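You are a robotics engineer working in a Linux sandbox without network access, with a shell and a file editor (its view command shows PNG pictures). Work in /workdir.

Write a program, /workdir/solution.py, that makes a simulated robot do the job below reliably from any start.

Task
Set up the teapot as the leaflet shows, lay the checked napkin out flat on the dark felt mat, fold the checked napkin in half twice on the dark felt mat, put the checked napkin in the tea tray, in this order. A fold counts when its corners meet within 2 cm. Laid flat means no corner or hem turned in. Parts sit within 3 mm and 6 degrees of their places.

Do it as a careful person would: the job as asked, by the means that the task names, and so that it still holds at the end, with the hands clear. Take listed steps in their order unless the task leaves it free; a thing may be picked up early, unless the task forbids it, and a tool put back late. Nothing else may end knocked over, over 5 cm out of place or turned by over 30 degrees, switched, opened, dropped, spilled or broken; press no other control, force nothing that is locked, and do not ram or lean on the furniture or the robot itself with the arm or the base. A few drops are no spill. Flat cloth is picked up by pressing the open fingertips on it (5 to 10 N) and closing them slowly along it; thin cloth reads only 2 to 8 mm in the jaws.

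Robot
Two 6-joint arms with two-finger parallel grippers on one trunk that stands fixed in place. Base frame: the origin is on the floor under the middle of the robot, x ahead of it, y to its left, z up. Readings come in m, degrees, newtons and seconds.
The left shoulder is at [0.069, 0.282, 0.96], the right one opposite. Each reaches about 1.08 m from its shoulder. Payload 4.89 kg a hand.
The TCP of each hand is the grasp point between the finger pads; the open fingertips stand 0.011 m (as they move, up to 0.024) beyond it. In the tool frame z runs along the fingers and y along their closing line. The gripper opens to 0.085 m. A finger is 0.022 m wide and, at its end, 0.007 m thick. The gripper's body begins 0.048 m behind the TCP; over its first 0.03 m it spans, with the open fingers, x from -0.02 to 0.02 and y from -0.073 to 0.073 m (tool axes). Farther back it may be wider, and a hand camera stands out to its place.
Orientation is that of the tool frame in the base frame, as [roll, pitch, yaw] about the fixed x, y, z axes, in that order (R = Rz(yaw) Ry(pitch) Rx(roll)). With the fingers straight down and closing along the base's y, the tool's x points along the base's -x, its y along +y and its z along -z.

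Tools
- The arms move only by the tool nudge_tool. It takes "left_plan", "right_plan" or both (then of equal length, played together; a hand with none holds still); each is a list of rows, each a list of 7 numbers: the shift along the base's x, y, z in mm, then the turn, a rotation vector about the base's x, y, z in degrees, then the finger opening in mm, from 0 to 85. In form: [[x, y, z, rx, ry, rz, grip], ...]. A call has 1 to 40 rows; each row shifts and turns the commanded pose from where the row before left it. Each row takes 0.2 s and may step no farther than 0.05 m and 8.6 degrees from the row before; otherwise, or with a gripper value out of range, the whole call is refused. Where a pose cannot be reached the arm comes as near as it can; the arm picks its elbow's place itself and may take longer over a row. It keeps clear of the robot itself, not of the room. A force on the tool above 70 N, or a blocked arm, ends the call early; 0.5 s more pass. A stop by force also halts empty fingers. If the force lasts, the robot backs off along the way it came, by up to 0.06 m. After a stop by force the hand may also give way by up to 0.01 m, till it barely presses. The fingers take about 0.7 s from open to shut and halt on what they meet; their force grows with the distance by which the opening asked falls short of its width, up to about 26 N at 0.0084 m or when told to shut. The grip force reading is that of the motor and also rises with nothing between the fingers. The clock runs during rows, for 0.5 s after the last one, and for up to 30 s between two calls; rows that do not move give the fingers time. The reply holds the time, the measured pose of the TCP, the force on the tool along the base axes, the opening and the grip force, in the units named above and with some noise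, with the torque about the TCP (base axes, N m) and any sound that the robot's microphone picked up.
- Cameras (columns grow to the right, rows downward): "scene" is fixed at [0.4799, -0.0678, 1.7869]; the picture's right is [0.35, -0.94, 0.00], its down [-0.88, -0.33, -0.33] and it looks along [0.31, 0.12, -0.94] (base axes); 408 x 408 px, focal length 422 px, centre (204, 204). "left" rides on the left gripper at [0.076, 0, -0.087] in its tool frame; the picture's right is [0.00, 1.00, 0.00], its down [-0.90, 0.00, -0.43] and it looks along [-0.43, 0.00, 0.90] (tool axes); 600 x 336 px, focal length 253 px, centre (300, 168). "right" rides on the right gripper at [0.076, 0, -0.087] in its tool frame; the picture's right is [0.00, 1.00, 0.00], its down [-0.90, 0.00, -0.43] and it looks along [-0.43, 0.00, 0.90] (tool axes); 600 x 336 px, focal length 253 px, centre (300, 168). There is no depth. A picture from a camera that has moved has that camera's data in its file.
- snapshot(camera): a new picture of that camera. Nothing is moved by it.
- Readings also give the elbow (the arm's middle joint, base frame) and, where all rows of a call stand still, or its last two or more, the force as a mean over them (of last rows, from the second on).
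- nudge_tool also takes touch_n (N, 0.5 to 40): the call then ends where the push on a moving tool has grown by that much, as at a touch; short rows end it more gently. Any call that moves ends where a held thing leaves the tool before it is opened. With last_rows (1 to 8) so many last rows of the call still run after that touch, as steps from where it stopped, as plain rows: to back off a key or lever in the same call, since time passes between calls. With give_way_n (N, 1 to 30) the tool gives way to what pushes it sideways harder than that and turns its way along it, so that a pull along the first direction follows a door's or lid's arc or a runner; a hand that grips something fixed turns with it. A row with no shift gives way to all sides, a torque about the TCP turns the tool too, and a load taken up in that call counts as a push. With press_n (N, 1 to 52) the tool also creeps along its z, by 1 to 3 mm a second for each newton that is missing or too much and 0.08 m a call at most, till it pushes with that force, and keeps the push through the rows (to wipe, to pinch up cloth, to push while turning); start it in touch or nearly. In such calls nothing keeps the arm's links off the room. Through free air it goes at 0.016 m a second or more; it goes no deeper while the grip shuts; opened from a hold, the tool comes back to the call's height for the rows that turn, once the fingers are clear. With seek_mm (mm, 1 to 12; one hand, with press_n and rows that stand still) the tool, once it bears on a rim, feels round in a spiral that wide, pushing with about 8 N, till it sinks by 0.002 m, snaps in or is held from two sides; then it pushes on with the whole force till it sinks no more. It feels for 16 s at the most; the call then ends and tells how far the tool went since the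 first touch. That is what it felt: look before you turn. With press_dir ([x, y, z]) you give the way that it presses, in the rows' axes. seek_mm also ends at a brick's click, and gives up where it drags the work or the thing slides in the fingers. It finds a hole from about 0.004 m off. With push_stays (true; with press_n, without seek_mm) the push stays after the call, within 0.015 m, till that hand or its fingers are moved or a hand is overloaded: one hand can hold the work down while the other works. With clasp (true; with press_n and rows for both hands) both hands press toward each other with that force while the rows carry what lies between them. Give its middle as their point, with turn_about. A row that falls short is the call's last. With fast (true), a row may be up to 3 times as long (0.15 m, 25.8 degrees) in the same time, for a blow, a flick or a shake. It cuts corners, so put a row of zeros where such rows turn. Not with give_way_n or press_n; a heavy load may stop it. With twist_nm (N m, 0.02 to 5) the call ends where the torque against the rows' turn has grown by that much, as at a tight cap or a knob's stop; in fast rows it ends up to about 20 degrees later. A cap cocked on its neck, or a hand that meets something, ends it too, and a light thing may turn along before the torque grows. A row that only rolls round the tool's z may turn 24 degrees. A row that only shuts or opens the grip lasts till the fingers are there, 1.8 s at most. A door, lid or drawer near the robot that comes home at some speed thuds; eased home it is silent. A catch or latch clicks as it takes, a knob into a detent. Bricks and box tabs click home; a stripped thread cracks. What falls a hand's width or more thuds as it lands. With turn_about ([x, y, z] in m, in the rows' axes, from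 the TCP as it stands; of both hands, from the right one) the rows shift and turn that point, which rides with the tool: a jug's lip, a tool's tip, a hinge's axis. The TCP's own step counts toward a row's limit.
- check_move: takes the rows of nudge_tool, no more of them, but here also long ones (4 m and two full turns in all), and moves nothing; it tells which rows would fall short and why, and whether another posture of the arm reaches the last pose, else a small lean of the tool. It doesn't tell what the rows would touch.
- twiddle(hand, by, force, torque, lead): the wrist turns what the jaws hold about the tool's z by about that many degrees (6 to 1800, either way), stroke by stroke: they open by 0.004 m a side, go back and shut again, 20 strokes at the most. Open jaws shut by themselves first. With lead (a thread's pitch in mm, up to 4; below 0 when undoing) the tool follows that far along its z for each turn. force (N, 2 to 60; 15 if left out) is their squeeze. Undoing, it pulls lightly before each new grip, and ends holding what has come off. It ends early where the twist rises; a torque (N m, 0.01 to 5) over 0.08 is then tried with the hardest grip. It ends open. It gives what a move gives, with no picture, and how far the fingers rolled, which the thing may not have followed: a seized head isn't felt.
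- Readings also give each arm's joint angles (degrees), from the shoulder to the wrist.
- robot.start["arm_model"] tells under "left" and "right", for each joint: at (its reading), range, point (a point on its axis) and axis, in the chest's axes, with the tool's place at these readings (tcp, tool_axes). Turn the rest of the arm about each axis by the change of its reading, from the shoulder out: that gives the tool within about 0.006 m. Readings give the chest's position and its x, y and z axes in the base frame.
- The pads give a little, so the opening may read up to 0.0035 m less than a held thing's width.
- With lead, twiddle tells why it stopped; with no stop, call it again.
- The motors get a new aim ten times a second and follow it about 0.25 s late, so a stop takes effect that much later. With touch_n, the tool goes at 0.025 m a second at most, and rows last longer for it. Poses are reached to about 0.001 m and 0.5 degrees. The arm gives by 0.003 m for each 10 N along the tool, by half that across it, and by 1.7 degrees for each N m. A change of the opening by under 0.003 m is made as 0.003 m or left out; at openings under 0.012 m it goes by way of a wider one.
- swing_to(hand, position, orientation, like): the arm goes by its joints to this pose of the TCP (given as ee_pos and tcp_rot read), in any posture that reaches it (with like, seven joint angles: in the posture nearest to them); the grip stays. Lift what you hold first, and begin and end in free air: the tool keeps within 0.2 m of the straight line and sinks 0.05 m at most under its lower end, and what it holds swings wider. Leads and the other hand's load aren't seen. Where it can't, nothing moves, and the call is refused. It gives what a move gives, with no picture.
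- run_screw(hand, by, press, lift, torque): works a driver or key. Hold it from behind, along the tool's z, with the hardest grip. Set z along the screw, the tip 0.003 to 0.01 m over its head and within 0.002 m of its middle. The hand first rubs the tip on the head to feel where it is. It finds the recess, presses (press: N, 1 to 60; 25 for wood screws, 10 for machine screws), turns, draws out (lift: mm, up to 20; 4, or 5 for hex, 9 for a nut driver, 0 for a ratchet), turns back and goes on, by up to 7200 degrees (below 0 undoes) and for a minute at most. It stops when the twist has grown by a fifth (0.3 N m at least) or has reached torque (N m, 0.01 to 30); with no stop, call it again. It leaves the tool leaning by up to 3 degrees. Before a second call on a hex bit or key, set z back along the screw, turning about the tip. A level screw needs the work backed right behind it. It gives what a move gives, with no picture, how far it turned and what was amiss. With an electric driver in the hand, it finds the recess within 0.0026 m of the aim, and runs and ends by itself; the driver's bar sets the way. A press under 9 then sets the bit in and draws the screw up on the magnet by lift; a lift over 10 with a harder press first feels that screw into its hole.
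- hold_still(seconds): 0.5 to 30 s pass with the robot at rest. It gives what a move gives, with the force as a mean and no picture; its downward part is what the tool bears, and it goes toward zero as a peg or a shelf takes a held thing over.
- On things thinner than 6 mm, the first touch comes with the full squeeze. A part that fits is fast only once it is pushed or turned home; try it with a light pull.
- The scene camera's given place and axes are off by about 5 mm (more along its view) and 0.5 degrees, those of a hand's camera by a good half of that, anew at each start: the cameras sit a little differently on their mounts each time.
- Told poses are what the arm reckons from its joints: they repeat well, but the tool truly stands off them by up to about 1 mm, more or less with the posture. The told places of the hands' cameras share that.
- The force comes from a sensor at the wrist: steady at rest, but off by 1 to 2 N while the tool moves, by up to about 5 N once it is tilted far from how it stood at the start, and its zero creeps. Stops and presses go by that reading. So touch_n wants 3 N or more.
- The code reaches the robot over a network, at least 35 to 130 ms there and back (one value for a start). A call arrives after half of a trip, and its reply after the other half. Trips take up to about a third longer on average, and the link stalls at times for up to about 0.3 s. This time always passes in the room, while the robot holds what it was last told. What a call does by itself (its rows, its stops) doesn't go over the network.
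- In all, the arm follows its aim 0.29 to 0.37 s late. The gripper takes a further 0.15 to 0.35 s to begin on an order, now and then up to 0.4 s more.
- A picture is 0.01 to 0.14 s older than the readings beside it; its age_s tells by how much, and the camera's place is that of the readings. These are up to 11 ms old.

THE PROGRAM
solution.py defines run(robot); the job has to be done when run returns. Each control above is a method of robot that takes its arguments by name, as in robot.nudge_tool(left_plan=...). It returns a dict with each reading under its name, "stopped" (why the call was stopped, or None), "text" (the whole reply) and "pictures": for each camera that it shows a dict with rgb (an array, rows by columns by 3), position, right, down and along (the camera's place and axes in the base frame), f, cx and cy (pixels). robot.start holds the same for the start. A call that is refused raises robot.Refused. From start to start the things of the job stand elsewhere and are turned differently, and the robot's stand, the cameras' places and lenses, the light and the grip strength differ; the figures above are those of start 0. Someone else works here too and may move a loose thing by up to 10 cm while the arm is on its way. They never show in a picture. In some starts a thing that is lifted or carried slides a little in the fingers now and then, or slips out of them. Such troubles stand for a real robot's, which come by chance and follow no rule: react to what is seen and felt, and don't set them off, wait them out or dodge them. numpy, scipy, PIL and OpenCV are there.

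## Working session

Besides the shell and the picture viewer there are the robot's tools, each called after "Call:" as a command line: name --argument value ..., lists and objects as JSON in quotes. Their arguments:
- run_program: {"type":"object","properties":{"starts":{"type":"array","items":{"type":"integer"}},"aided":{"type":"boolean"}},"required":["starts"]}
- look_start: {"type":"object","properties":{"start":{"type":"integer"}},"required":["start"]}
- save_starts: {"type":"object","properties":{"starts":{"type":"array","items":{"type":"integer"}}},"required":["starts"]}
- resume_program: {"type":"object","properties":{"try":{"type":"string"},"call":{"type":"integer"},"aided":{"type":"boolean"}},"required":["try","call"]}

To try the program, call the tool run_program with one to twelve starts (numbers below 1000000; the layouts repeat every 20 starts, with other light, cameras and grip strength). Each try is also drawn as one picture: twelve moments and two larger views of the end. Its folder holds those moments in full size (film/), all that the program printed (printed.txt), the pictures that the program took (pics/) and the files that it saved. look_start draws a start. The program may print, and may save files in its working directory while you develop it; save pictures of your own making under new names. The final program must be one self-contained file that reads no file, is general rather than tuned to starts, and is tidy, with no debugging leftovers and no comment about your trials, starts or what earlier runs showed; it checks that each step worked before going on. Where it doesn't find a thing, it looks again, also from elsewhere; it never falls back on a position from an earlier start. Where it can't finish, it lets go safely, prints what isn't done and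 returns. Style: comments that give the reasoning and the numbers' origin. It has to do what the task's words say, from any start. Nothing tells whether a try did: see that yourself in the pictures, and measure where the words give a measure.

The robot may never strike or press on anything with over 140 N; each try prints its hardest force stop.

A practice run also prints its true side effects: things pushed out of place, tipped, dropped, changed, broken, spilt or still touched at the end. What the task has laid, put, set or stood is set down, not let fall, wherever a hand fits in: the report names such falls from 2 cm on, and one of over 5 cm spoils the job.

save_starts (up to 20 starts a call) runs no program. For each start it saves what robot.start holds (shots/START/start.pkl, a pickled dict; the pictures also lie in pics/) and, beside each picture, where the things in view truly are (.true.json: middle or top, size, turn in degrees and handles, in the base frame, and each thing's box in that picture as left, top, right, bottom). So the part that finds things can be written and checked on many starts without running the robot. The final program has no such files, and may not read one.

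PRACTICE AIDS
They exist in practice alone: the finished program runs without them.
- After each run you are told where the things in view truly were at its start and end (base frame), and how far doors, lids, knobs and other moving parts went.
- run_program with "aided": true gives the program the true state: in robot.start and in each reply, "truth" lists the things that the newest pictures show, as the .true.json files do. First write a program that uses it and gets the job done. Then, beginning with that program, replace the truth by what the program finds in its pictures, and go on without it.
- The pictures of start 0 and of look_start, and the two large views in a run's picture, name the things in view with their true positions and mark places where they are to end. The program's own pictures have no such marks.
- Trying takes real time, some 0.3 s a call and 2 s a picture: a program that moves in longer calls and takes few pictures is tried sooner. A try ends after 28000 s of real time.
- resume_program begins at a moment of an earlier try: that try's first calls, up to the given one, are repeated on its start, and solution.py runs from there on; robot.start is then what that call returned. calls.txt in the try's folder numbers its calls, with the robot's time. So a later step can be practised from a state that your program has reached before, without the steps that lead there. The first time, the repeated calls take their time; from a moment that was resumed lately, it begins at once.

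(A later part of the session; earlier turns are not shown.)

```bash
cd /workdir/dev; cat p4_tea.py
```

```text
# ---------------------------------------------------------------- setting up the teapot

class Step:
    """One panel of the leaflet. Lengths in mm.

    on, seat: what the part goes on and how far above that its foot ends; entry: how far above
    the seat it first meets an edge; width: what the jaws read on it; tips: how far above its
    foot the lowest corner of the fingertips goes; lean: the most that the tool may lean at the
    seat; turns: the turns against the warmer that are right, if it is not round.
    """

    def __init__(self, on, seat, entry, width, tips, lean, turns=None):
        self.on, self.seat, self.entry, self.width = on, seat * MM, entry * MM, width
        self.tips, self.lean, self.turns = tips * MM, lean, turns


STEPS = {GLASS: Step(WARMER, seat=6, entry=3, width=46.8, tips=4.5, lean=20),
         TEALIGHT: Step(GLASS, seat=3, entry=10, width=38, tips=8, lean=20),
         CROSS: Step(WARMER, seat=35.5, entry=8.5, width=4, tips=3, lean=25, turns=(0, 90, 180, 270)),
         POT: Step(WARMER, seat=49.5, entry=0.5, width=6.5, tips=70.5, lean=15, turns=(-90,)),
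         INFUSER: Step(POT, seat=25.5, entry=50.5, width=55, tips=49.5, lean=25),
         LID: Step(INFUSER, seat=53, entry=7, width=17, tips=16.5, lean=25)}
PLAY = 16.0        # the jaws open this much wider than the part, mm
LOOK = 55 * MM     # a picture from this far back shows the whole part clear of the fingers
CARRY = 10 * MM    # how high things are carried where the way is free


class Grasp:
    """A way to take a part: the tool's pose in the part's frame."""

    def __init__(self, thing, pose, yaw, lean, side=0):
        step = STEPS[thing]
        self.thing, self.yaw, self.lean, self.side = thing, yaw, lean, side
        point = (step.tips + 11 * MM * abs(np.sin(np.radians(lean))) * (thing is not POT)) * UP
        if thing is CROSS:  # by one arm, clear of the two that cross it
            point = point - 22 * MM * toward(yaw) * (-1 if lean < 0 else 1)
        if thing is POT:  # the belly is wider than the jaws, so by the rim, one finger inside
            point = point + 26.3 * MM * side * toward(yaw + 90)
        level = upright(pose.p, pose.yaw)
        self.tool = level.inverse() @ tips_at(pose.p + point, step.width, yaw, lean)

    def at(self, pose):
        return upright(pose.p, pose.yaw) @ self.tool

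    def again(self, pose, planned):
        """The same grasp on the part as it was measured from close by."""
        turn = wrap(pose.yaw - planned.yaw, 90) if self.thing is CROSS else 0
        return Grasp(self.thing, pose, self.yaw + turn, self.lean, self.side)


def backed(pose, distance=LOOK):
    return pose.moved(-distance * pose.R[:, 2])


def about(pose):
    """The pose and those near it where a part may have caught on an edge."""
    return [pose.moved(shift) for shift in shifts_within(4.5, 4.5, 9, step=1.5) if shift[2] > -4 * MM]


def outline_points(thing):
    """Points round a thing's foot, for carrying it clear of others."""
    return np.concatenate([circle(r / MM, 0, 12 if r > 15 * MM else 4) + (x, y, 0) for x, y, r, _ in thing.posts])


class TeaSet:
    """Builds the set up in the leaflet's order. Only the right arm reaches the warmer."""

    def __init__(self, table):
        self.table, self.rig, self.place = table, table.rig, table.place
        self.seated = [WARMER]

    def set_up(self):
        self.measure_warmer()
        for thing in PARTS:
            for _ in range(10):  # a part takes one move, or up to three with relays; the rest are second tries
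                if self.move(*self.approach(thing)):
                    self.seated.append(thing)
                    break
            else:
                raise Stuck(f"the {thing.name} is not in its place")
        self.table.park()

    def measure_warmer(self):
        hand = self.rig.right
        if WARMER not in self.place:
            raise Stuck("the warmer is not to be seen")
        rough = self.place[WARMER]
        for aside in (0, 25, -25):
            yaw = heading(rough.p - hand.base) + aside
            self.table.travel(hand, backed(tips_at(rough.p + 0.05 * UP - 0.02 * toward(yaw), OPEN, yaw, 10), 0.04))
            view = hand.view()
            found = self.table.measure(WARMER, view, rough.p, 0.03)
            if found:
                # The notches, found by trying them all round, say how the cross and the spout lie.
                points, tangents = segments(WARMER.bars, 3)
                turns = [upright(found.p, yaw) for yaw in np.arange(-45, 45, 1.0)]
                scores = [view.edge_strength(*view.normals(turn.out(points)[None], tangents @ turn.R.T), 0.7).mean()
                          for turn in turns]
                self.place[WARMER] = WARMER.fit(view, turns[int(np.argmax(scores))], (2, 2, 2, 0, 0, 1), reaches=(2, 1.5, 1.5))[0]
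                note("warmer", self.place[WARMER].p, self.place[WARMER].yaw, np.sort(scores)[[-1, -8]])
                return
        raise Stuck("the warmer is not to be made out")

    def seat(self, thing, turn=0.0):
        step = STEPS[thing]
        return upright(self.place[step.on].p + step.seat * UP, self.place[WARMER].yaw + turn)

    def sits(self, thing, pose):
        """Within 2 mm and 4 degrees, which leaves 1 mm and 2 degrees for the error of measuring.
        Heights are measured less well, but a part that has caught on an edge stands 3 mm higher or more."""
        seat, turns = self.seat(thing), STEPS[thing].turns
        askew = min(abs(wrap(pose.yaw - seat.yaw - turn)) for turn in turns) if turns else 0
        note("sits", thing.name, (pose.p - seat.p) / MM, askew, pose.tilt)
        return apart(pose.p, seat.p) < 2 * MM and -4 * MM < pose.p[2] - seat.p[2] < 2.5 * MM and max(askew, pose.tilt) < 4

    # -- planning

    def grasps(self, thing, hand, without=None):
        """The grasps that this hand reaches with room to spare, the best first."""
        pose = self.place[thing]
        step, azimuth = STEPS[thing], heading(pose.p - hand.base)
        yaws = wrap(pose.yaw + np.arange(0, 360, 90)) if thing is CROSS else wrap(azimuth + np.arange(-150, 151, 15))
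        points = gripper_points(step.width + PLAY)
        skip = [thing, without] + [other for other in self.seated if other is not WARMER or thing not in (GLASS, TEALIGHT)]
        posts, ground = self.table.posts(skip), self.table.ground(pose.p, hand)
        found = []
        for yaw, lean, side in itertools.product(yaws, range(0, 41, 5), (1, -1) if thing is POT else (0,)):
            # Leaning only serves the reach, so it is always away from the robot.
            lean *= 1 if abs(wrap(yaw - azimuth)) <= 90 else -1
            grasp = Grasp(thing, pose, yaw, lean, side)
            goal = grasp.at(pose)
            if hand.reaches(goal, goal.raised(0.02), backed(goal)) and abs(lean) <= (30 if thing is POT else 40):
                room = min(self.table.clearance(tool_pose.out(points), posts) for tool_pose in (goal, backed(goal, LOOK / 2)))
                if room > 3 * MM and goal.out(points[-27:])[:, 2].min() > ground + 10 * MM:
                    found.append((abs(lean) / 10 + abs(wrap(yaw - azimuth)) / 60 + 3 * ramp(room, 20 * MM, 0), grasp))
        return [grasp for _, grasp in sorted(found, key=lambda pair: pair[0])]

    def way_in(self, grasp):
        """The part's pose in its seat with which the right arm gets it there in this grasp, or None."""
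        hand, thing = self.rig.right, grasp.thing
        step = STEPS[thing]
        if abs(grasp.lean) > step.lean:
            return None
        turns = step.turns
        if turns is None:
            ahead = heading(self.seat(thing).p - hand.base) - yaw_and_swing(grasp.tool)[0] - self.place[WARMER].yaw
            turns = [ahead] if grasp.lean >= 0 else [ahead + 150, ahead - 150]
        for turn in turns:
            goal = grasp.at(self.seat(thing, turn))
            if hand.reaches(goal, goal.raised(step.entry + 0.01), goal.raised(0.035), spare=8 * MM):
                return self.seat(thing, turn)
        return None

    def relay(self, thing, wanted):
        """(hand, grasp, place): the shortest move of a part to a free place on the mat that `wanted` likes."""
        pose, posts, points = self.place[thing], self.table.posts([thing]), gripper_points(STEPS[thing].width + PLAY)
        options = [(hand, grasp) for hand in self.rig.hands for grasp in self.grasps(thing, hand)[:4]]
        steps = np.arange(-0.12, 0.121, 0.02)
        spots = [self.place[MAT].out((x, y, 0)) for x in steps for y in steps]
        for spot in sorted(spots, key=lambda spot: apart(spot, pose.p)) if options else ():
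            for turn in (0, 45, -45) if thing is POT else (0,):
                goal = upright(spot, pose.yaw + turn)
                if self.table.clearance(goal.out(outline_points(thing)), posts) < 20 * MM or not wanted(goal):
                    continue
                for hand, grasp in sorted(options, key=lambda option: abs(option[1].lean)):
                    goal = upright(at(spot, self.table.level[hand]), goal.yaw)
                    held = grasp.at(goal)
                    if hand.reaches(held, backed(held)) and self.table.clearance(held.out(points), posts) > 10 * MM:
                        return hand, grasp, goal
        return None

    def plan(self, thing):
        """The next move for this part: into its seat, else nearer, else a neighbour out of the way."""
        pose, right = self.place[thing], self.rig.right
        for grasp in self.grasps(thing, right):
            seat = self.way_in(grasp)
            if seat:
                return right, grasp, seat
        move = self.relay(thing, lambda goal: apart(goal.p, right.base) < 0.87 and apart(goal.p, pose.p) > 0.03)
        others = [other for other in PARTS if other is not thing and other in self.place and other not in self.seated]
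        for other in sorted(others, key=lambda other: apart(self.place[other].p, pose.p))[:2]:
            if move:
                break
            points = gripper_points(STEPS[thing].width + PLAY)
            needs = [grasp.at(pose).out(points) for hand in self.rig.hands for grasp in self.grasps(thing, hand, other)[:6]]
            move = self.relay(other, lambda goal: any(self.table.clearance(need, other.posts_at(goal)) > 15 * MM
                                                      for need in needs))
        if not move:
            raise Stuck(f"no hand gets at the {thing.name}")
        return move

    # -- doing

    def find_loose(self):
        """Finds the parts that are still to go in anew: someone may have moved them."""
        self.table.park()
        view = self.table.scene()
        for thing in PARTS:
            if thing not in self.seated and not self.on_warmer(thing) and not self.table.spot(thing, view):
                self.place.pop(thing, None)

    def on_warmer(self, thing):
        return thing in self.place and apart(self.place[thing].p, self.place[WARMER].p) < 0.04

    def approach(self, thing):
        """Plans the next move and brings the hand to where it sees the part lie as planned."""
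        for attempt in range(8):
            if not self.on_warmer(thing) and (attempt == 0 or thing not in self.place):
                self.find_loose()
            if thing not in self.place:
                self.table.search(thing)
            hand, grasp, goal = self.plan(thing)
            part, planned = grasp.thing, self.place[grasp.thing]
            self.table.park(*(other for other in self.rig.hands if other is not hand))
            hand.set_grip(STEPS[part].width + PLAY)
            self.table.travel(hand, backed(grasp.at(planned)))
            view = hand.view()
            if self.on_warmer(part):
                pose = self.table.refit(part, view, about(planned))
            else:
                pose = self.table.measure(part, view, planned.p, 0.025, self.table.ground(planned.p, hand))
            if pose is None:
                del self.place[part]
                self.place.pop(thing, None)
                continue
            self.place[part] = pose
            turn = wrap(pose.yaw - planned.yaw, 90 if part is CROSS else 360) * part.turns
            if apart(pose.p, planned.p) < 10 * MM and abs(turn) < 10:
                return hand, grasp.again(pose, planned), goal
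        raise Stuck(f"the {thing.name} is not to be found")

    def holds(self, hand, thing):
        """The pads give by up to 3.5 mm; empty jaws go on to 9 mm under the width, or shut."""
        width = STEPS[thing].width
        return max(width - 5, 1.5) < hand.opening < width + 4

    def let_go(self, hand, thing):
        hand.set_grip(STEPS[thing].width + 12)
        hand.go(backed(hand.pose, 0.02), speed=0.05)
        hand.go(backed(hand.pose, LOOK - 0.02), speed=0.1, rest=1)

    def in_hand(self, view, thing, held):
        """The part's pose in the tool frame; it shifts as the jaws close, and may slide or swing later.
        The jaws hide so much of the cross that it looks the same swung by 20 degrees."""
        swings = (0,) if thing is CROSS else (0, -5, 5, -10, 10, -15, 15, -20, 20)
        pose = self.table.refit(thing, view, [view.gripper @ Pose(shift, turned((0, swing, 0))) @ held
                                              for swing in swings for shift in shifts_within(9, 0, 9, step=1.5)])
        return held if pose is None else view.gripper.inverse() @ pose

    def follow(self, view, thing, pose):
        """The warmer and the pot stand loose. Measures the upper one anew, past the part that is
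        held at `pose`, and lets what sits on it shift along."""
        base = POT if POT in self.seated else WARMER
        old, spread = self.place[base], (2, 2, 0, 0, 0, 2 * (CROSS not in self.seated))  # the cross hides the notches
        others = [(other, self.place[other]) for other in self.seated if other is not base] + [(thing, pose)]
        poses = [upright(old.p + shift, old.yaw + turn * spread[5])
                 for turn in (0, -2, 2, -4, 4) for shift in shifts_within(15, 15, 0, step=1.5)]
        new, share = base.seek(view, poses, spread, others)
        if share < 0.55:
            for far, _ in base.candidates(view, old.p - 0.12, old.p + 0.12, old.p[2], 1):
                new, share = base.seek(view, [near.moved(far.p - old.p) for near in poses], spread, others)
        note("follow", base.name, (new.p - old.p) / MM, new.yaw - old.yaw, share)
        if share > 0.55 and (apart(new.p, old.p) > 0.8 * MM or abs(wrap(new.yaw - old.yaw)) > 0.6):  # else it is noise
            for other in self.seated[self.seated.index(base):]:
                self.place[other] = new @ upright(old.p, old.yaw).inverse() @ self.place[other]

    def move(self, hand, grasp, goal):
        """Takes a part and puts it at `goal`. Tells whether it then sits in its seat."""
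        thing, step = grasp.thing, STEPS[grasp.thing]
        into_seat = apart(goal.p, self.place[WARMER].p) < 0.02
        start = grasp.at(self.place[thing])
        hand.go(backed(start, 0.02), speed=0.1)
        hand.settle(backed(start, 0.02), within=0.5 * MM)
        if not hand.go(start, touch_n=5):
            hand.set_grip(step.width - 9)  # 9 mm short gives the full squeeze
        note("take", thing.name, hand.name, grasp.yaw, grasp.lean, hand.opening, self.rig.reading["stopped"])
        if not self.holds(hand, thing):
            self.let_go(hand, thing)
            return False

        # A steep grip on the pot's rim does not last, so on the mat the pot only skims the felt.
        lift = 3 * MM if thing is POT and not into_seat else CARRY
        hand.go(start.raised(lift), speed=0.04, rest=1)
        held = self.in_hand(hand.view(), thing, grasp.tool.inverse())
        over = grasp.at(goal).raised(lift)
        self.table.travel(hand, over, held.out(outline_points(thing)), skip=[thing], land=not into_seat)
        if self.holds(hand, thing):
            if into_seat:
                held = self.insert(hand, thing, held, goal.yaw - self.place[WARMER].yaw)
            else:
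                hand.go(over.raised(-lift - 3 * MM), speed=0.01, touch_n=4)
        arrived = self.holds(hand, thing)
        last = hand.pose @ held
        self.let_go(hand, thing)
        if arrived and not into_seat:
            self.place[thing] = upright(last.p, last.yaw)
            return False
        poses = about(upright(last.p, last.yaw) if arrived else goal)
        pose = self.table.refit(thing, hand.view(), poses) if apart(last.p, goal.p) < 0.03 else None
        if pose is None:
            del self.place[thing]
            return False
        self.place[thing] = pose
        return into_seat and self.sits(thing, pose)

    def insert(self, hand, thing, held, turn):
        """Lowers the held part into its seat; where it meets an edge it tries a little to each side.
        Returns the part's pose in the tool frame."""
        step, gaps = STEPS[thing], {}
        for aside in (0, 0), (0, 0), (1.2, 0), (-1.2, 0), (0, 1.2), (0, -1.2), None:
            view = hand.view()
            held = self.in_hand(view, thing, held)
            self.follow(view, thing, view.gripper @ held)
            seat = self.seat(thing, turn).moved(at(aside or min(gaps, key=gaps.get), 0) * MM)
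            # A part that has swung in the jaws is held level as far as the arm reaches; its seat does the rest.
            swing = turn_of(hand.pose.R @ held.R @ upright(seat.p, (hand.pose @ held).yaw).R.T)
            goals = [Pose(seat.p, turned(share * swing) @ seat.R) @ held.inverse() for share in (0, 0.25, 0.5, 0.75, 1)]
            goal = max(goals, key=lambda goal: min(hand.slack(goal), hand.slack(goal.raised(step.entry)), 4 * MM))
            above = goal.raised(step.entry + 4 * MM)
            hand.go(above.raised(max(0, hand.pose.p[2] - above.p[2])), above, speed=0.04)
            hand.settle(above)
            hand.go(goal.raised(-3 * MM), speed=0.01, touch_n=4)
            gaps[aside] = hand.pose.p[2] - goal.p[2]
            note("insert", thing.name, "gap", gaps[aside] / MM, "tilt", (hand.pose @ held).tilt, "slack", hand.slack(above))
            # Heights are known to about 2 mm. The pot has no edge to meet.
            if gaps[aside] < np.clip(step.entry / 2, 2 * MM, 4.3 * MM) or thing is POT or not aside or not self.holds(hand, thing):
                return held
            hand.go(above, speed=0.03, rest=1)
```

```bash
cd /workdir/dev; cat p5_sheet.py; cat dbg.py e8.py cy.py lib.py mk.sh
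```

```text
# ---------------------------------------------------------------- seeing the napkin
# Measured on the napkin lying flat: a 278 mm square with seven stripes each way, 12 mm wide.
# The outer stripes run 14 mm from two neighbouring hems and 25 mm from the other two.

NAPKIN = 278 * MM
MARGINS = (14.3, 25.5)


class Corner:
    """A point of the outline; `inward` halves its angle. `score` (up to 1) tells how well the
    stripes there fit a true corner."""

    def __init__(self, p, inward, score=0.0):
        self.p, self.inward, self.score = p, inward, score

    @property
    def true(self):
        return self.score > 0.75


def corner_patterns(steps):
    """How red a corner is along its two hems, for each pair of margins and small errors in them."""
    def stripes(margin):
        return ramp(np.abs(wrap(steps - margin, NAPKIN / MM / 7)), 8, 4)

    patterns = []
    for a, b, off_a, off_b in itertools.product(MARGINS, MARGINS, (-2.5, 0, 2.5), (-2.5, 0, 2.5)):
        pattern = np.add.outer(stripes(a + off_a), stripes(b + off_b)).ravel()
        patterns.append(unit(pattern - pattern.mean()))
    return np.array(patterns)


class Sheet:
    """The napkin in one picture, redrawn in 1 mm cells as seen from straight above."""

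    STEPS = np.arange(3, 37, 1.5)
    PATTERNS = corner_patterns(STEPS)

    def __init__(self, view, low, high, z):
        self.view, self.low, self.z = view, np.array(low[:2]), z
        x, y = np.meshgrid(np.arange(low[0], high[0], MM), np.arange(low[1], high[1], MM), indexing="ij")
        self.grid = np.dstack([x, y])
        pixels = view.pixel(np.dstack([x, y, np.full(x.shape, z)]))
        # Tints (red, blue) against the felt: cream (0.06, -0.13), stripe (0.22, -0.14), table
        # (-0.14, -0.18), tray (0.21, -0.35). Glare washes them out, but only the cloth glares in red.
        red, blue = view.tint()
        fit = np.maximum(ramp(red - blue, 0.07, 0.19) * ramp(blue, -0.29, -0.21),
                         ramp(view.smooth[..., 0], 215, 235) * ramp(blue, -0.2, -0.12) * ramp(red, -0.08, -0.03))
        blind = cv2.dilate(view.hidden().astype(np.uint8), np.ones((5, 5)))
        self.blind = view.sample(blind, pixels) > 0
        self.red = np.clip(view.sample(red.astype(np.float32), pixels), 0.06, 0.4)
        cloth = (view.sample(fit.astype(np.float32), pixels) > 0.5) & ~self.blind
        cloth = ndimage.binary_fill_holes(ndimage.binary_closing(ndimage.binary_opening(cloth), iterations=2))
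        labels, count = ndimage.label(cloth)
        # Only the napkin has both cream and deep red in it.
        cream, crossings = (np.bincount(labels[part], minlength=count + 2)[1:] for part in (self.red < 0.12, self.red > 0.3))
        likeness = np.minimum(cream / 10, crossings)
        self.found = likeness.max() > 60
        self.mask = labels == likeness.argmax() + 1
        if self.found:
            line = max(cv2.findContours(self.mask.astype(np.uint8), cv2.RETR_EXTERNAL, cv2.CHAIN_APPROX_NONE)[0], key=len)
            run = np.r_[0, np.cumsum(np.linalg.norm(np.diff(line[:, 0], axis=0), axis=1))]
            cells = line[np.searchsorted(run, np.arange(run[-1])), 0, ::-1]  # one for each millimetre
            self.outline = self.sharpened(ndimage.gaussian_filter1d(self.points(cells), 1.0, axis=0, mode="wrap"))
            self.middle = self.points(np.argwhere(self.mask)).mean(0)
            self.share = cv2.contourArea(self.outline[:, :2].astype(np.float32)) / NAPKIN ** 2
            unseen = ndimage.binary_dilation(np.pad(self.blind[1:-1, 1:-1], 1, constant_values=True), iterations=3)
            self.cut = unseen[tuple(cells.T)]

    def points(self, cells):
        return np.c_[self.low + cells * MM, np.full(len(cells), self.z)]

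    def sharpened(self, line):
        """Blur spreads the bright cloth's tint by a pixel or two; its edge is where the colour changes fastest."""
        outward = unit(np.cross(np.roll(line, -4, 0) - np.roll(line, 4, 0), UP))
        outward *= np.sign(((line - line.mean(0)) * outward).sum())
        steps = np.arange(-6, 3.1, 0.5) * MM
        colours = self.view.sample(self.view.smooth, self.view.pixel(line[:, None] + steps[:, None] * outward[:, None]))
        slope = ndimage.uniform_filter1d(np.linalg.norm(colours[:, 4:] - colours[:, :-4], axis=2), 7, axis=0, mode="wrap")
        return line + ndimage.uniform_filter1d(steps[2:-2][slope.argmax(1)], 7, mode="wrap")[:, None] * outward

    def values(self, image, points):
        return ndimage.map_coordinates(image.astype(np.float32), ((points[..., :2] - self.low) / MM).T, order=1).T

    def hems_meet(self, index, start, end):
        """Where the outline would come to a point if it ran on as it does from `start` to `end` mm
        before and after this index, and the two hems' directions from there."""
        sides = [self.outline.take(index + way * np.arange(start, end), axis=0, mode="wrap") for way in (-1, 1)]
        hems = [unit(side[-4:].mean(0) - side[:4].mean(0)) for side in sides]
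        back_to_tip = np.linalg.lstsq(np.c_[hems[0], -hems[1]], sides[1].mean(0) - sides[0].mean(0), rcond=None)[0]
        return sides[0].mean(0) + back_to_tip[0] * hems[0], hems

    def bluntness(self, corner):
        """How much of the tip is missing at this corner of an open napkin."""
        tip, _ = self.hems_meet(np.linalg.norm(self.outline - corner.p, axis=1).argmin(), 35, 90)
        return max(((tip - self.outline) @ unit(tip - self.middle)).min(), 0)

    def corner(self, index):
        """The outline at this index, taken for a corner."""
        point = self.outline[index]
        near = np.argwhere(self.mask & (np.linalg.norm(self.grid - point[:2], axis=2) < 35 * MM))
        best = Corner(point, unit(self.points(near).mean(0) - point))
        for length in (16, 28):  # a hem may soon vanish under another layer
            tip, hems = self.hems_meet(index, 4, length)
            if abs(hems[0] @ hems[1]) > 0.45:
                continue
            patch = tip + MM * (self.STEPS[:, None, None] * hems[0] + self.STEPS[None, :, None] * hems[1])
            red = (self.values(self.red, patch) * self.values(self.mask, patch)).ravel()
            score = (self.PATTERNS @ unit(red - red.mean())).max() - 20 * max(apart(tip, point) - 3 * MM, 0)
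            if score > max(best.score, 0.5):
                best = Corner(tip, unit(hems[0] + hems[1]), score)
        return best

    def corners(self):
        """The outline's sharp outward bends, the likeliest true corner first."""
        back, ahead = (unit(np.roll(self.outline, way, 0) - self.outline) for way in (18, -18))
        sharp = (back * ahead).sum(1)
        peaks = (sharp == ndimage.maximum_filter1d(sharp, 21, mode="wrap")) & (sharp > -0.7)
        peaks &= self.values(self.mask, self.outline + 4 * MM * unit(back + ahead)) > 0.5
        peaks &= ~ndimage.maximum_filter1d(self.cut, 25, mode="wrap")
        return sorted(map(self.corner, np.flatnonzero(peaks)), key=lambda corner: -corner.score)

    def extreme(self, measure):
        """The corner at which `measure`, one value for each point of the outline, is greatest."""
        blunt = self.corner(int(measure.argmax()))
        return max([blunt, *(corner for corner in self.corners() if apart(corner.p, blunt.p) < 15 * MM)],
                   key=lambda corner: corner.score)

    def square(self):
        """The four corners of a napkin that lies more or less open: near left, near right, far left, far right."""
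        yaw = wrap(self.box()[0].yaw, 90)
        return [self.extreme(self.outline @ toward(yaw + turn)) for turn in (135, -135, 45, -45)]

    def box(self):
        """The tightest rectangle round the outline: its frame, with x along the shorter side,
        and its half sides."""
        middle, sides, angle = cv2.minAreaRect((self.outline[:, :2] / MM).astype(np.float32))
        return upright(at(np.array(middle) * MM, self.z), angle + 90 * (sides[0] > sides[1])), np.sort(sides) * MM / 2


np.set_printoptions(suppress=True, precision=4, linewidth=200)
def truth_of(reply):
    out = {}
    for t in reply.get("truth") or []:
        out.setdefault(t["name"] + ("_top" if "top" in t else ""), t)
    return out
def shot(rig, cam, name):
    r = rig.robot.snapshot(camera=cam)
    cv2.imwrite(f"{name}.png", r["pictures"][cam]["rgb"][:, :, ::-1])
    import pickle
    r["last"] = {k: v for k, v in rig.reading.items() if k != "pictures"}
    pickle.dump(r, open(f"{name}.pkl", "wb"))
    return r
def state(hand, label=""):
    r = hand.rig.reading
    n = hand.name
    print(label, n, "p", hand.pose.p, "F", r[n + "_contact_force"], "T", r[n + "_ft_torque"], "w %.1f" % hand.opening, "gf", r[n + "_gripper_force"], r.get("stopped"), "t", r["time_s"])
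def note(*words):
    def f(w):
        if isinstance(w, (float, np.floating)): return round(float(w), 3)
        if isinstance(w, tuple): return " ".join(str(f(x)) for x in w)
        return w
    print(*[f(w) for w in words])
def save_state(table, name="state.pkl"):
    import pickle
    rig = table.rig
    pickle.dump(dict(start=rig.robot.start if not hasattr(rig, "start0") else rig.start0, cast=rig.cast,
                     hands={h.name: (h.mount.p, h.mount.R, h.cast, table.level[h], h.grip) for h in rig.hands},
                     place={t.name: (p.p, p.R) for t, p in table.place.items()}, shift=table.scene_shift, front=table.front), open(name, "wb"))
def load_state(robot, path):
    import pickle
    d = pickle.load(open(path, "rb"))
    class Stub: start = d["start"]
    rig = Rig(Stub); rig.robot = robot; rig.start0 = d["start"]; rig.cast = d["cast"]
    rig.reading = robot.hold_still(seconds=0.5)
    table = Table(rig)
    for h in rig.hands:
        p, R, h.cast, table.level[h], h.grip = d["hands"][h.name]; h.mount = Pose(p, R)
    things = {t.name: t for t in (MAT, TRAY, WARMER, *PARTS)}
    table.place.update({things[n]: Pose(*v) for n, v in d["place"].items()})
    table.scene_shift, table.front = d["shift"], d["front"]
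    return table
def nap(rig, label, cam="scene"):
    r = shot(rig, cam, label)
    t = truth_of(r).get("checked napkin")
    print(label, None if t is None else {k: v for k, v in t.items() if k not in ("name", "box", "corners")})
    return t
_seen = [0]
_RIG = []
_snap0 = Hand.picture
def _picture(self):
    r = self.rig.robot.snapshot(camera=self.name); _RIG[:] = [r, self.rig]
    return r["pictures"][self.name]
Hand.picture = _picture
def seen(label, sh):
    import pickle
    _seen[0] += 1; name = "%02d%s" % (_seen[0], label)
    r, rig = _RIG
    t = truth_of(r).get("checked napkin")
    v = sh.view; c = sh.middle if sh.found and label != "close" else at(sh.low + np.array(sh.mask.shape) * MM / 2, sh.z)
    half = 200 if label != "close" else 100; sc = 200 / half
    s = np.arange(-half, half, 1 / sc) * MM
    X, Y = np.meshgrid(-s, -s, indexing="ij")
    im = v.sample(v.rgb, v.pixel(np.dstack([c[0] + X, c[1] + Y, 0 * X + sh.z])))[:, :, ::-1].copy()
    def px(q): return (int((c[1] - q[1] + half * MM) / MM * sc), int((c[0] - q[0] + half * MM) / MM * sc))
    if sh.found:
        for p, cut in zip(sh.outline[::3], sh.cut[::3]): cv2.circle(im, px(p), 0, (0, 0, 255) if cut else (255, 255, 0), -1)
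        for k in sh.corners():
            col = (0, 255, 0) if k.true else (0, 255, 255)
            cv2.line(im, px(k.p), px(k.p - 0.015 * k.inward), col, 2 if k.true else 1)
            if k.score > 0.4: cv2.putText(im, "%d" % (k.score * 100), px(k.p - 0.02 * k.inward + (0, 0.015, 0)), 0, 0.45, col, 1)
    if t and "own_corners" in t:
        K = np.array(t["own_corners"])
        for k, p in enumerate(K):
            q = v.on_level(v.pixel(p), sh.z); cv2.circle(im, px(q), 7, (255, 0, 0), 1); cv2.putText(im, str(k), px(q + (-0.012, -0.008, 0)), 0, 0.4, (255, 0, 0), 1)
        D = np.linalg.norm(K[:, None] - K, axis=2) / MM
        print(name, "t", rig.reading["time_s"], "open", t["lies_open"], "top", t["top_z"], "K", (K * 1000).round().astype(int).tolist(), "near", np.sort(D, 1)[:, 1].max().round(), "all", D.max().round())
    cv2.imwrite(name + ".png", im)
    pickle.dump(dict(rgb=v.rgb, f=v.f, c=v.centre, cam=(v.camera.p, v.camera.R), grip=None if v.gripper is None else (v.gripper.p, v.gripper.R), opening=v.opening, cast=v.cast, low=sh.low, shape=sh.mask.shape, z=sh.z, t=t), open(name + ".pkl", "wb"))

def snap(label, *cams):
    rig = _RIG[1]
    for cam in cams or ("scene",):
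        _seen[0] += 1; name = "%02d%s" % (_seen[0], label)
        r = rig.robot.snapshot(camera=cam)
        im = r["pictures"][cam]["rgb"][:, :, ::-1]
        if cam == "scene": im = cv2.resize(im[90:330, 70:310], (400, 400), interpolation=cv2.INTER_CUBIC)
        else: im = im[::-1, ::-1][:, 100:500]
        cv2.imwrite(name + ".png", im)
        t = truth_of(r).get("checked napkin")
        if t and "own_corners" in t and cam == (cams or ("scene",))[0]:
            print(name, "t", rig.reading["time_s"], "open", t["lies_open"], "K", (np.array(t["own_corners"]) * 1000).round().astype(int).tolist(), "tips", [(tips(h) * 1000).round().astype(int).tolist() for h in rig.hands], "w", [round(h.opening, 1) for h in rig.hands])
import builtins, sys
_log = open("log.txt", "w") if __name__ != "lib" and "lib" not in sys.modules else sys.stdout
def print(*a, **k):
    builtins.print(*a, file=_log, flush=True)
    if a and str(a[0]).startswith(("TEA DONE", "ALL DONE", "STUCK", "starting on", "Traceback")): builtins.print(*a)
class TimeUp(Exception): pass
_nudge = Rig.nudge
LIMIT = 900
def _limited(self, plans, **o):
    if self.reading["time_s"] > LIMIT: raise TimeUp()
    return _nudge(self, plans, **o)
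Rig.nudge = _limited
def run(robot):
    import traceback
    rig = Rig(robot); table = Table(rig)
    try:
        table.survey()
        TeaSet(table).set_up()
        save_state(table)
        print("TEA DONE", rig.reading["time_s"])
        Napkin(table).finish()
        print("ALL DONE", rig.reading["time_s"])
        table.park()
    except (Stuck, TimeUp) as e:
        print("STUCK", repr(e))
    except Exception:
        print(traceback.format_exc())
def begin(robot, run):
    table = load_state(robot, "/workdir/runs/%s/state.pkl" % run); rig = table.rig
    for h in rig.hands: h.grip = min(85, round(h.opening)) if h.opening > 6 else 0
    _RIG[:] = [None, rig]
    return table, rig, rig.left, rig.right, Napkin(table)
def K(rig):
    return np.array(truth_of(rig.robot.snapshot(camera="scene"))["checked napkin"]["own_corners"])
import os
_d=os.path.dirname(os.path.abspath(__file__))
import glob
for _f in sorted(glob.glob(_d+'/p[0-9]_*.py')): exec(compile(open(_f).read(),_f,'exec'))
from tl import *
def mount_of(run,cam):
    fs=sorted(glob.glob(f'/workdir/runs/{run}/pics/*_{cam}.png'))[:3]
    return camera_on_tool([ld(f) for f in fs])[0]
def hview(p,mount,opening=85,cast=(0,0)):
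    g=told_pose(p)@CAMERA.inverse()
    return View(p,g@mount,g,opening,cast)
def draw(view,items,sc=3,crop=None,rot=True):
    im=cv2.resize(view.rgb[:,:,::-1],None,fx=sc,fy=sc,interpolation=cv2.INTER_CUBIC)
    allp=[]
    for th,pose in items:
        pts,t=th.edges(pose.into(view.camera.p)); pts=pose.out(pts); pts=pts[view.shows(pts)]
        px=(view.pixel(pts)+.5)*sc-.5; allp.append(px)
        for x,y in px: cv2.circle(im,(int(round(x)),int(round(y))),1,(0,0,255),-1)
    if crop:
        a=np.concatenate(allp); c=(a.min(0)+a.max(0))/2
        im=cv2.getRectSubPix(im,(crop,crop),tuple(map(float,c)))
    return cv2.rotate(im,cv2.ROTATE_180) if rot else im
def save(ims,name='a',cols=3):
    H=max(i.shape[0] for i in ims); W=max(i.shape[1] for i in ims); rows=(len(ims)+cols-1)//cols
    M=np.zeros((rows*H,min(cols,len(ims))*W,3),np.uint8)
    for k,i in enumerate(ims): M[k//cols*H:k//cols*H+i.shape[0],k%cols*W:k%cols*W+i.shape[1]]=i
    cv2.imwrite(f'/workdir/v/{name}.png',M)
#!/bin/bash
# mk.sh extra.py ... : solution.py = parts + extras
cd /workdir/dev
cat p[0-9]_*.py "$@" > ../solution.py
python -m py_compile ../solution.py && wc -l ../solution.py
```

```bash
cd /workdir/dev; sed -n 1,290p p6_napkin.py
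```

```text
# ---------------------------------------------------------------- handling the napkin

class Setback(Exception):
    """The napkin got away or does not lie as it should; it is put down and looked at anew."""


def tips(hand):
    return hand.pose.out((0, 0, tip_reach(hand.opening)))


def tilted(pose, degrees, yaw):
    """A shut tool's pose swung about its fingertips, so that they point `degrees` more toward `yaw`."""
    tip = pose.out((0, 0, tip_reach(0)))
    R = turned(-degrees * toward(yaw + 90)) @ pose.R
    return Pose(tip - tip_reach(0) * R[:, 2], R)


def reachable(hand, poses):
    """The first of the poses that the hand reaches with 15 mm to spare, else the nearest."""
    return max(poses, key=lambda pose: min(hand.slack(pose), 15 * MM))


class Napkin:
    """Flattens, folds and stows the napkin.

    A grip on cloth bears under 3 N, so nothing is pulled taut by force: the hands keep to
    distances that the cloth is known to span.
    """

    def __init__(self, table):
        self.table, self.rig = table, table.rig
        self.left, self.right = self.hands = table.rig.hands
        self.mat = table.place[MAT]
        # Which way the open side of the first fold faces, so that both hands reach for both folds.
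        self.slant = 49 - 68 * self.mat.p[1]

    # -- looking

    def sheet(self, view, middle, radius, hand=None):
        low = np.maximum(middle[:2] - radius, (self.table.front, -np.inf))
        high = np.minimum(middle[:2] + radius, (self.mat.p[0] + (MAT_HALF + 70) * MM, np.inf))
        return Sheet(view, low, high, self.table.ground(middle, hand) + 2 * MM)

    def find(self):
        """Where the napkin lies, from the scene camera or else from the hands' cameras."""
        self.table.park()
        sheet = self.sheet(self.table.scene(), self.mat.p, 0.75)
        for aside in (0, 0.35, -0.3):
            if not sheet.found:
                sheet = self.look(self.mat.p + (0, aside, 0))
        if not sheet.found:
            raise Stuck("the napkin is not to be seen")
        return sheet.middle

    def look(self, middle, height=0.44, hand=None):
        """The napkin from above; the fingers leave 0.8 times the camera's height free."""
        def pose(lean):
            eye = at(middle, self.mat.p[2] + height) - height * np.tan(np.radians(16 + lean)) * toward(0)
            return tool(eye - tool((0, 0, 0), 0, lean).out(CAMERA.p), 0, lean)

        if hand is None:
            hand = max(self.hands, key=lambda hand: hand.slack(pose(0)))
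            self.table.park(*(other for other in self.hands if other is not hand))
        hand.grip = OPEN
        self.table.travel(hand, reachable(hand, map(pose, (-8, 0, 10, 20))))
        hand.set_grip(OPEN)
        sheet = self.sheet(hand.view(), middle, 0.35, hand)
        seen("look", sheet)
        return sheet

    def survey(self):
        sheet = self.look(self.find())
        if not sheet.found:
            raise Setback("the napkin is not where it was")
        return sheet

    # -- gripping

    def holds(self, hand):
        """Empty jaws read 0, a pinched single layer about 2 mm."""
        return hand.grip == 0 and hand.opening > 1.0

    def on_cloth(self, hand, point, span, yaw, lean):
        """The pose with the fingertips round `point` and their lowest edge on what the cloth lies on."""
        return tips_at(at(point, self.table.ground(point, hand) + 11 * MM * abs(np.sin(np.radians(lean)))), span, yaw, lean)

    def lower(self, poses):
        """Brings the fingertips to 4 mm over their places, from where press_n takes over."""
        self.rig.go({hand: [pose.raised(max(hand.pose.p[2] - pose.p[2], 0.05)), pose.raised(0.04)]
                     for hand, pose in poses.items()})
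        self.rig.go({hand: [pose.raised(4 * MM)] for hand, pose in poses.items()}, speed=0.08, rest=1)

    def pinch_pose(self, hand, point, yaw, span):
        """The most upright pose with the open fingertips round `point` that the hand reaches, or None."""
        azimuth = heading(point - hand.base) + 10 * hand.side
        yaw = azimuth + np.clip(wrap(yaw - azimuth), -150, 150)  # the wrist's stop
        away = 1 if abs(yaw - azimuth) < 90 else -1
        for lean in range(0, 31, 5):
            pose = self.on_cloth(hand, point, span, yaw, away * lean)
            if hand.reaches(pose, pose.raised(0.08)) and \
                    self.table.clearance(pose.out(gripper_points(span)), self.table.posts()) > 3 * MM:
                return pose
        return None

    def pinch(self, poses, span, press=7.0, still=None):
        """Presses the open fingertips on the cloth and closes them along it.

        `still` gives for a hand the direction of the finger that is to stay where it is. The
        last 17 mm are closed lifted: fingers that rub on the felt never reach their full squeeze.
        """
        self.rig.set_grips({hand: span for hand in poses})
        self.lower(poses)
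        widths = np.linspace(span, 17, int((span - 17) / 4) + 1)
        plans = {}
        for hand, pose in poses.items():
            drift = unit(at(pose.R[:, 1], 0)) * np.sign(pose.R[:, 1] @ still[hand]) * np.linalg.norm(still[hand]) if still else np.zeros(3)
            plans[hand] = [[0] * 6 + [span]] * 5 + [[*drift * (widths[0] - widths[1]) / 2, 0, 0, 0, width]
                                                    for width in widths[1:]] + [[0] * 6 + [17]] * 3
            hand.grip = 0
        self.rig.nudge(plans, press_n=press, press_dir=[0, 0, -1])
        self.rig.nudge({hand: [[0, 0, 4, 0, 0, 0, 17], [0] * 6 + [17]] for hand in poses})
        return self.shut(*poses)

    def unpinch(self, hands, span):
        """A pinch played backward: it spreads the ridge out again."""
        self.rig.nudge({hand: [[0] * 7] * 5 + [[0] * 6 + [width] for width in (*range(13, span, 4), span, span)]
                        for hand in hands}, press_n=4, press_dir=[0, 0, -1])
        for hand in hands:
            hand.grip = span
        self.rig.go({hand: [backed(hand.pose, 0.06)] for hand in hands}, speed=0.1)

    def shut(self, *hands):
        """Tells whether each hand has a good bite; one that reads under 1.55 mm does not last."""
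        for _ in range(2):  # the jaws may start late, and a call ends early when one hand comes up empty
            self.rig.nudge({hand: [[0] * 7] * 2 for hand in hands})
        note("shut", [(hand.name, round(hand.opening, 1), self.rig.reading[hand.name + "_gripper_force"]) for hand in hands])
        return all(hand.opening > 1.55 for hand in hands)

    def take_corner(self, hand, corner, slack=None):
        """Pinches a corner into a ridge along its diagonal, after a look from close by. Returns the
        corner and how far inside it the hand holds.

        `slack` points along a hem that the other hand holds: the finger on that side stays put.
        That corner lies on another, and only the upper one is wanted: two read over 2.6 mm.
        """
        bites = [(42, 34 * MM, 7), (50, 44 * MM, 9), (46, 36 * MM, 10)]
        for span, inset, press in bites if slack is None else bites[1:] * 2:
            pose = self.pinch_pose(hand, corner.p + inset * corner.inward, heading(corner.inward), span)
            if pose is None:
                break
            hand.set_grip(OPEN)
            self.table.travel(hand, pose.raised(0.08))
            sheet = self.sheet(hand.view(), corner.p, 0.12, hand)
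            seen("close", sheet)
            near = [other for other in sheet.corners() if apart(other.p, corner.p) < 0.03] if sheet.found else []
            if near:
                corner = max(near, key=lambda other: other.score - apart(other.p, corner.p) / 0.03)
            elif sheet.values(sheet.mask, (corner.p + inset * corner.inward)[None])[0] < 0.5:
                break
            pose = self.pinch_pose(hand, corner.p + inset * corner.inward, heading(corner.inward), span) or pose
            if self.pinch({hand: pose}, span, press, None if slack is None else {hand: unit(slack)}) \
                    and (slack is None or hand.opening < 2.6):
                return corner, inset
            self.let_go(hand)
        raise Setback("a corner could not be pinched up")

    def carry(self, paths, speed=0.12, **how):
        """Moves the hands that hold the napkin, and makes sure that they still do."""
        for hand, path in paths.items():
            if not hand.reaches(*path, spare=0):
                note("REACH", hand.name, [round(hand.slack(p), 3) for p in path])
        stopped = self.rig.go(paths, speed=speed, rest=1, **how)
        if stopped or not all(self.holds(hand) for hand in paths):
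            note("lost", stopped, [hand.opening for hand in self.hands])
            raise Setback("the napkin slipped")

    def let_go(self, *hands, opening=40):
        self.rig.nudge({hand: [[0] * 6 + [width] for width in (*range(14, opening, 7), opening, opening)] for hand in hands})
        for hand in hands:
            hand.grip = opening
        self.rig.go({hand: [backed(hand.pose, 0.06)] for hand in hands}, speed=0.08)

    def put_down(self):
        """Sets down whatever the hands still hold, over the mat's left half, and lets go."""
        holding = [hand for hand in self.hands if self.holds(hand)]
        idle = [hand for hand in self.hands if hand not in holding]
        if idle:
            self.let_go(*idle)
            self.table.park(*idle)
        for hand in holding if len(holding) == 1 and tips(holding[0])[2] > self.mat.p[2] + 0.03 else ():
            low = tips_at(at(self.mat.p + (-0.08, 0.06, 0), self.table.level[hand] + 0.02), 0, yaw_and_swing(hand.pose)[0])
            hand.go(low.moved(0.04 * toward(0)).raised(max(hand.pose.p[2] - low.p[2], 0.2)), low, speed=0.12)
        if len(holding) == 2:
            self.rig.go({hand: [hand.pose.raised(min(0, self.mat.p[2] + 0.02 - tips(hand)[2]))] for hand in holding}, speed=0.08)
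        if holding:
            self.let_go(*holding)

    # -- laying it flat

    def drag(self, poses, shifts, press):
        """Presses the fingertips on the cloth and draws them along, all hands in step. The pads
        grip the cloth better than what lies under it does, so it goes along until it is taut."""
        self.lower(poses)
        count = int(max(np.linalg.norm(shift) for shift in shifts.values()) / (8 * MM)) + 4
        rest = {hand: [[0] * 6 + [hand.grip]] for hand in poses}
        self.rig.nudge({hand: rest[hand] * 5 + [[*at(shift, 0) / MM / count, 0, 0, 0, hand.grip]] * count + rest[hand]
                        for hand, shift in shifts.items()}, press_n=press, press_dir=[0, 0, -1])
        self.rig.go({hand: [hand.pose.raised(0.05)] for hand in poses}, speed=0.1)

    def stroke(self, lines):
        """Draws the shut fingertips along each hand's line."""
        poses = {}
        for hand, line in lines.items():
            for lean in range(0, 46, 5):
                poses[hand], end = (self.on_cloth(hand, point, 0, heading(line[1] - hand.base), lean) for point in line)
                if hand.reaches(poses[hand], end, poses[hand].raised(0.05), end.raised(0.05)):
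                    break
            hand.grip = 0
        self.drag(poses, {hand: end - start for hand, (start, end) in lines.items()}, 4)

    def sweep(self, hand, corner):
        """Brushes outward over a corner, just clear of the cloth: that turns back a tip that lies on top."""
        start, end = (at(corner.p + inset * corner.inward, self.table.level[hand] + 3 * MM) for inset in (0.035, -0.03))
        for lean in range(0, 46, 5):
            poses = [tips_at(point, 0, heading(end - hand.base), lean) for point in (start, end)]
            if hand.reaches(*poses, *(pose.raised(0.05) for pose in poses)):
                break
        hand.set_grip(0)
        self.table.travel(hand, poses[0].raised(0.05))
        hand.go(poses[0].raised(11 * MM * np.sin(np.radians(lean))), speed=0.06, rest=1)
        hand.go(poses[1].raised(11 * MM * np.sin(np.radians(lean))), speed=0.04)
        hand.go(poses[1].raised(0.05), speed=0.1)

    def is_open(self, sheet):
        """A full square on the mat; a turned-in hem leaves a gap between the outline and its corners."""
        corners = sheet.square()
        ring = (np.array([corners[k].p[:2] for k in (0, 1, 3, 2)]) / MM).astype(np.float32)
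        gap = max(cv2.pointPolygonTest(ring, tuple(point), True) for point in sheet.outline[::3, :2] / MM) * MM
        inside = np.abs(self.mat.into(sheet.outline)[:, :2]).max() < MAT_HALF * MM
        note("flat?", sheet.share, gap, inside, [int(100 * c.score) for c in corners], [int(sheet.bluntness(c) / MM) for c in corners], sheet.cut.sum())
        return sheet.share > 0.965 and gap < 9 * MM and inside

    def flatten(self):
        sheet = self.survey()
        for attempt in range(3):
            if attempt > 0 or sheet.share < 0.9:
                self.take_hem(sheet)
                self.lay()
                sheet = self.look(self.mat.p)
            swept = False
            # Each stroke has to open it further, else it only presses creases into what is folded.
            for way, least in zip((-1, 1) * 3, (0.55, 0.7, 0.88, 0.93, 0.94, 0.95)):
                if not sheet.found or sheet.share < least:
                    break
                blunt = [(hand, corner) for hand, corner in zip(self.hands * 2, sheet.square()) if sheet.bluntness(corner) > 7 * MM]
                if blunt and sheet.share > 0.93 and not swept:
                    for hand, corner in blunt:
                        self.sweep(hand, corner)
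                    sheet, swept = self.look(sheet.middle), True
                if self.is_open(sheet) and max(map(sheet.bluntness, sheet.square())) < (15 if swept else 7) * MM:
                    return sheet
                sheet = self.look(self.smooth(sheet, way))
            sheet = self.survey()
        raise Stuck("the napkin does not lie flat")

    def smooth(self, sheet, way):
        """Draws the near (-1) or the far (1) corners out to where those of a flat napkin would be.
        What trails comes out smooth; a hem that is turned under unrolls by half of the way drawn."""
        corners = sheet.square()
        near, far = corners[:2], corners[2:]
        led = far if way > 0 else near
        across = sum(left.p - right.p for left, right in (near, far))
        along = sum(b.p - a.p for a, b in zip(near, far))
        yaw = np.clip((heading(along) + heading(across) - 90) / 2, -4, 4)
        extent = np.ptp(sheet.outline @ toward(yaw))
        lack = max(NAPKIN - min(extent, *(apart(a.p, b.p) for a, b in zip(near, far))), 0)
        hem = np.mean([corner.p for corner in led], axis=0)
        middle = hem + way * (2 * lack + 0.012 - NAPKIN / 2) * toward(yaw) - self.mat.p
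        frame = upright(at(self.mat.p + np.clip(middle, (-0.026, -0.018, 0), (0.022, 0.018, 0)), sheet.z), yaw)
        lines = {}
        for hand, corner in zip(self.hands, led):
            # A tip that is turned in would keep a crease where it is pressed.
            deeper = 0 if corner.true else 0.018 * unit(sheet.middle - corner.p)
            start = corner.p + 0.024 * unit(corner.inward + unit(sheet.middle - corner.p))
            goal = frame.out((way * (NAPKIN / 2 - 0.017), hand.side * (NAPKIN / 2 - 0.016), 0))
            lines[hand] = start + deeper, goal + deeper
        note("smooth", way, yaw, lack, frame.p, [b - a for a, b in lines.values()])
        self.stroke(lines)
```

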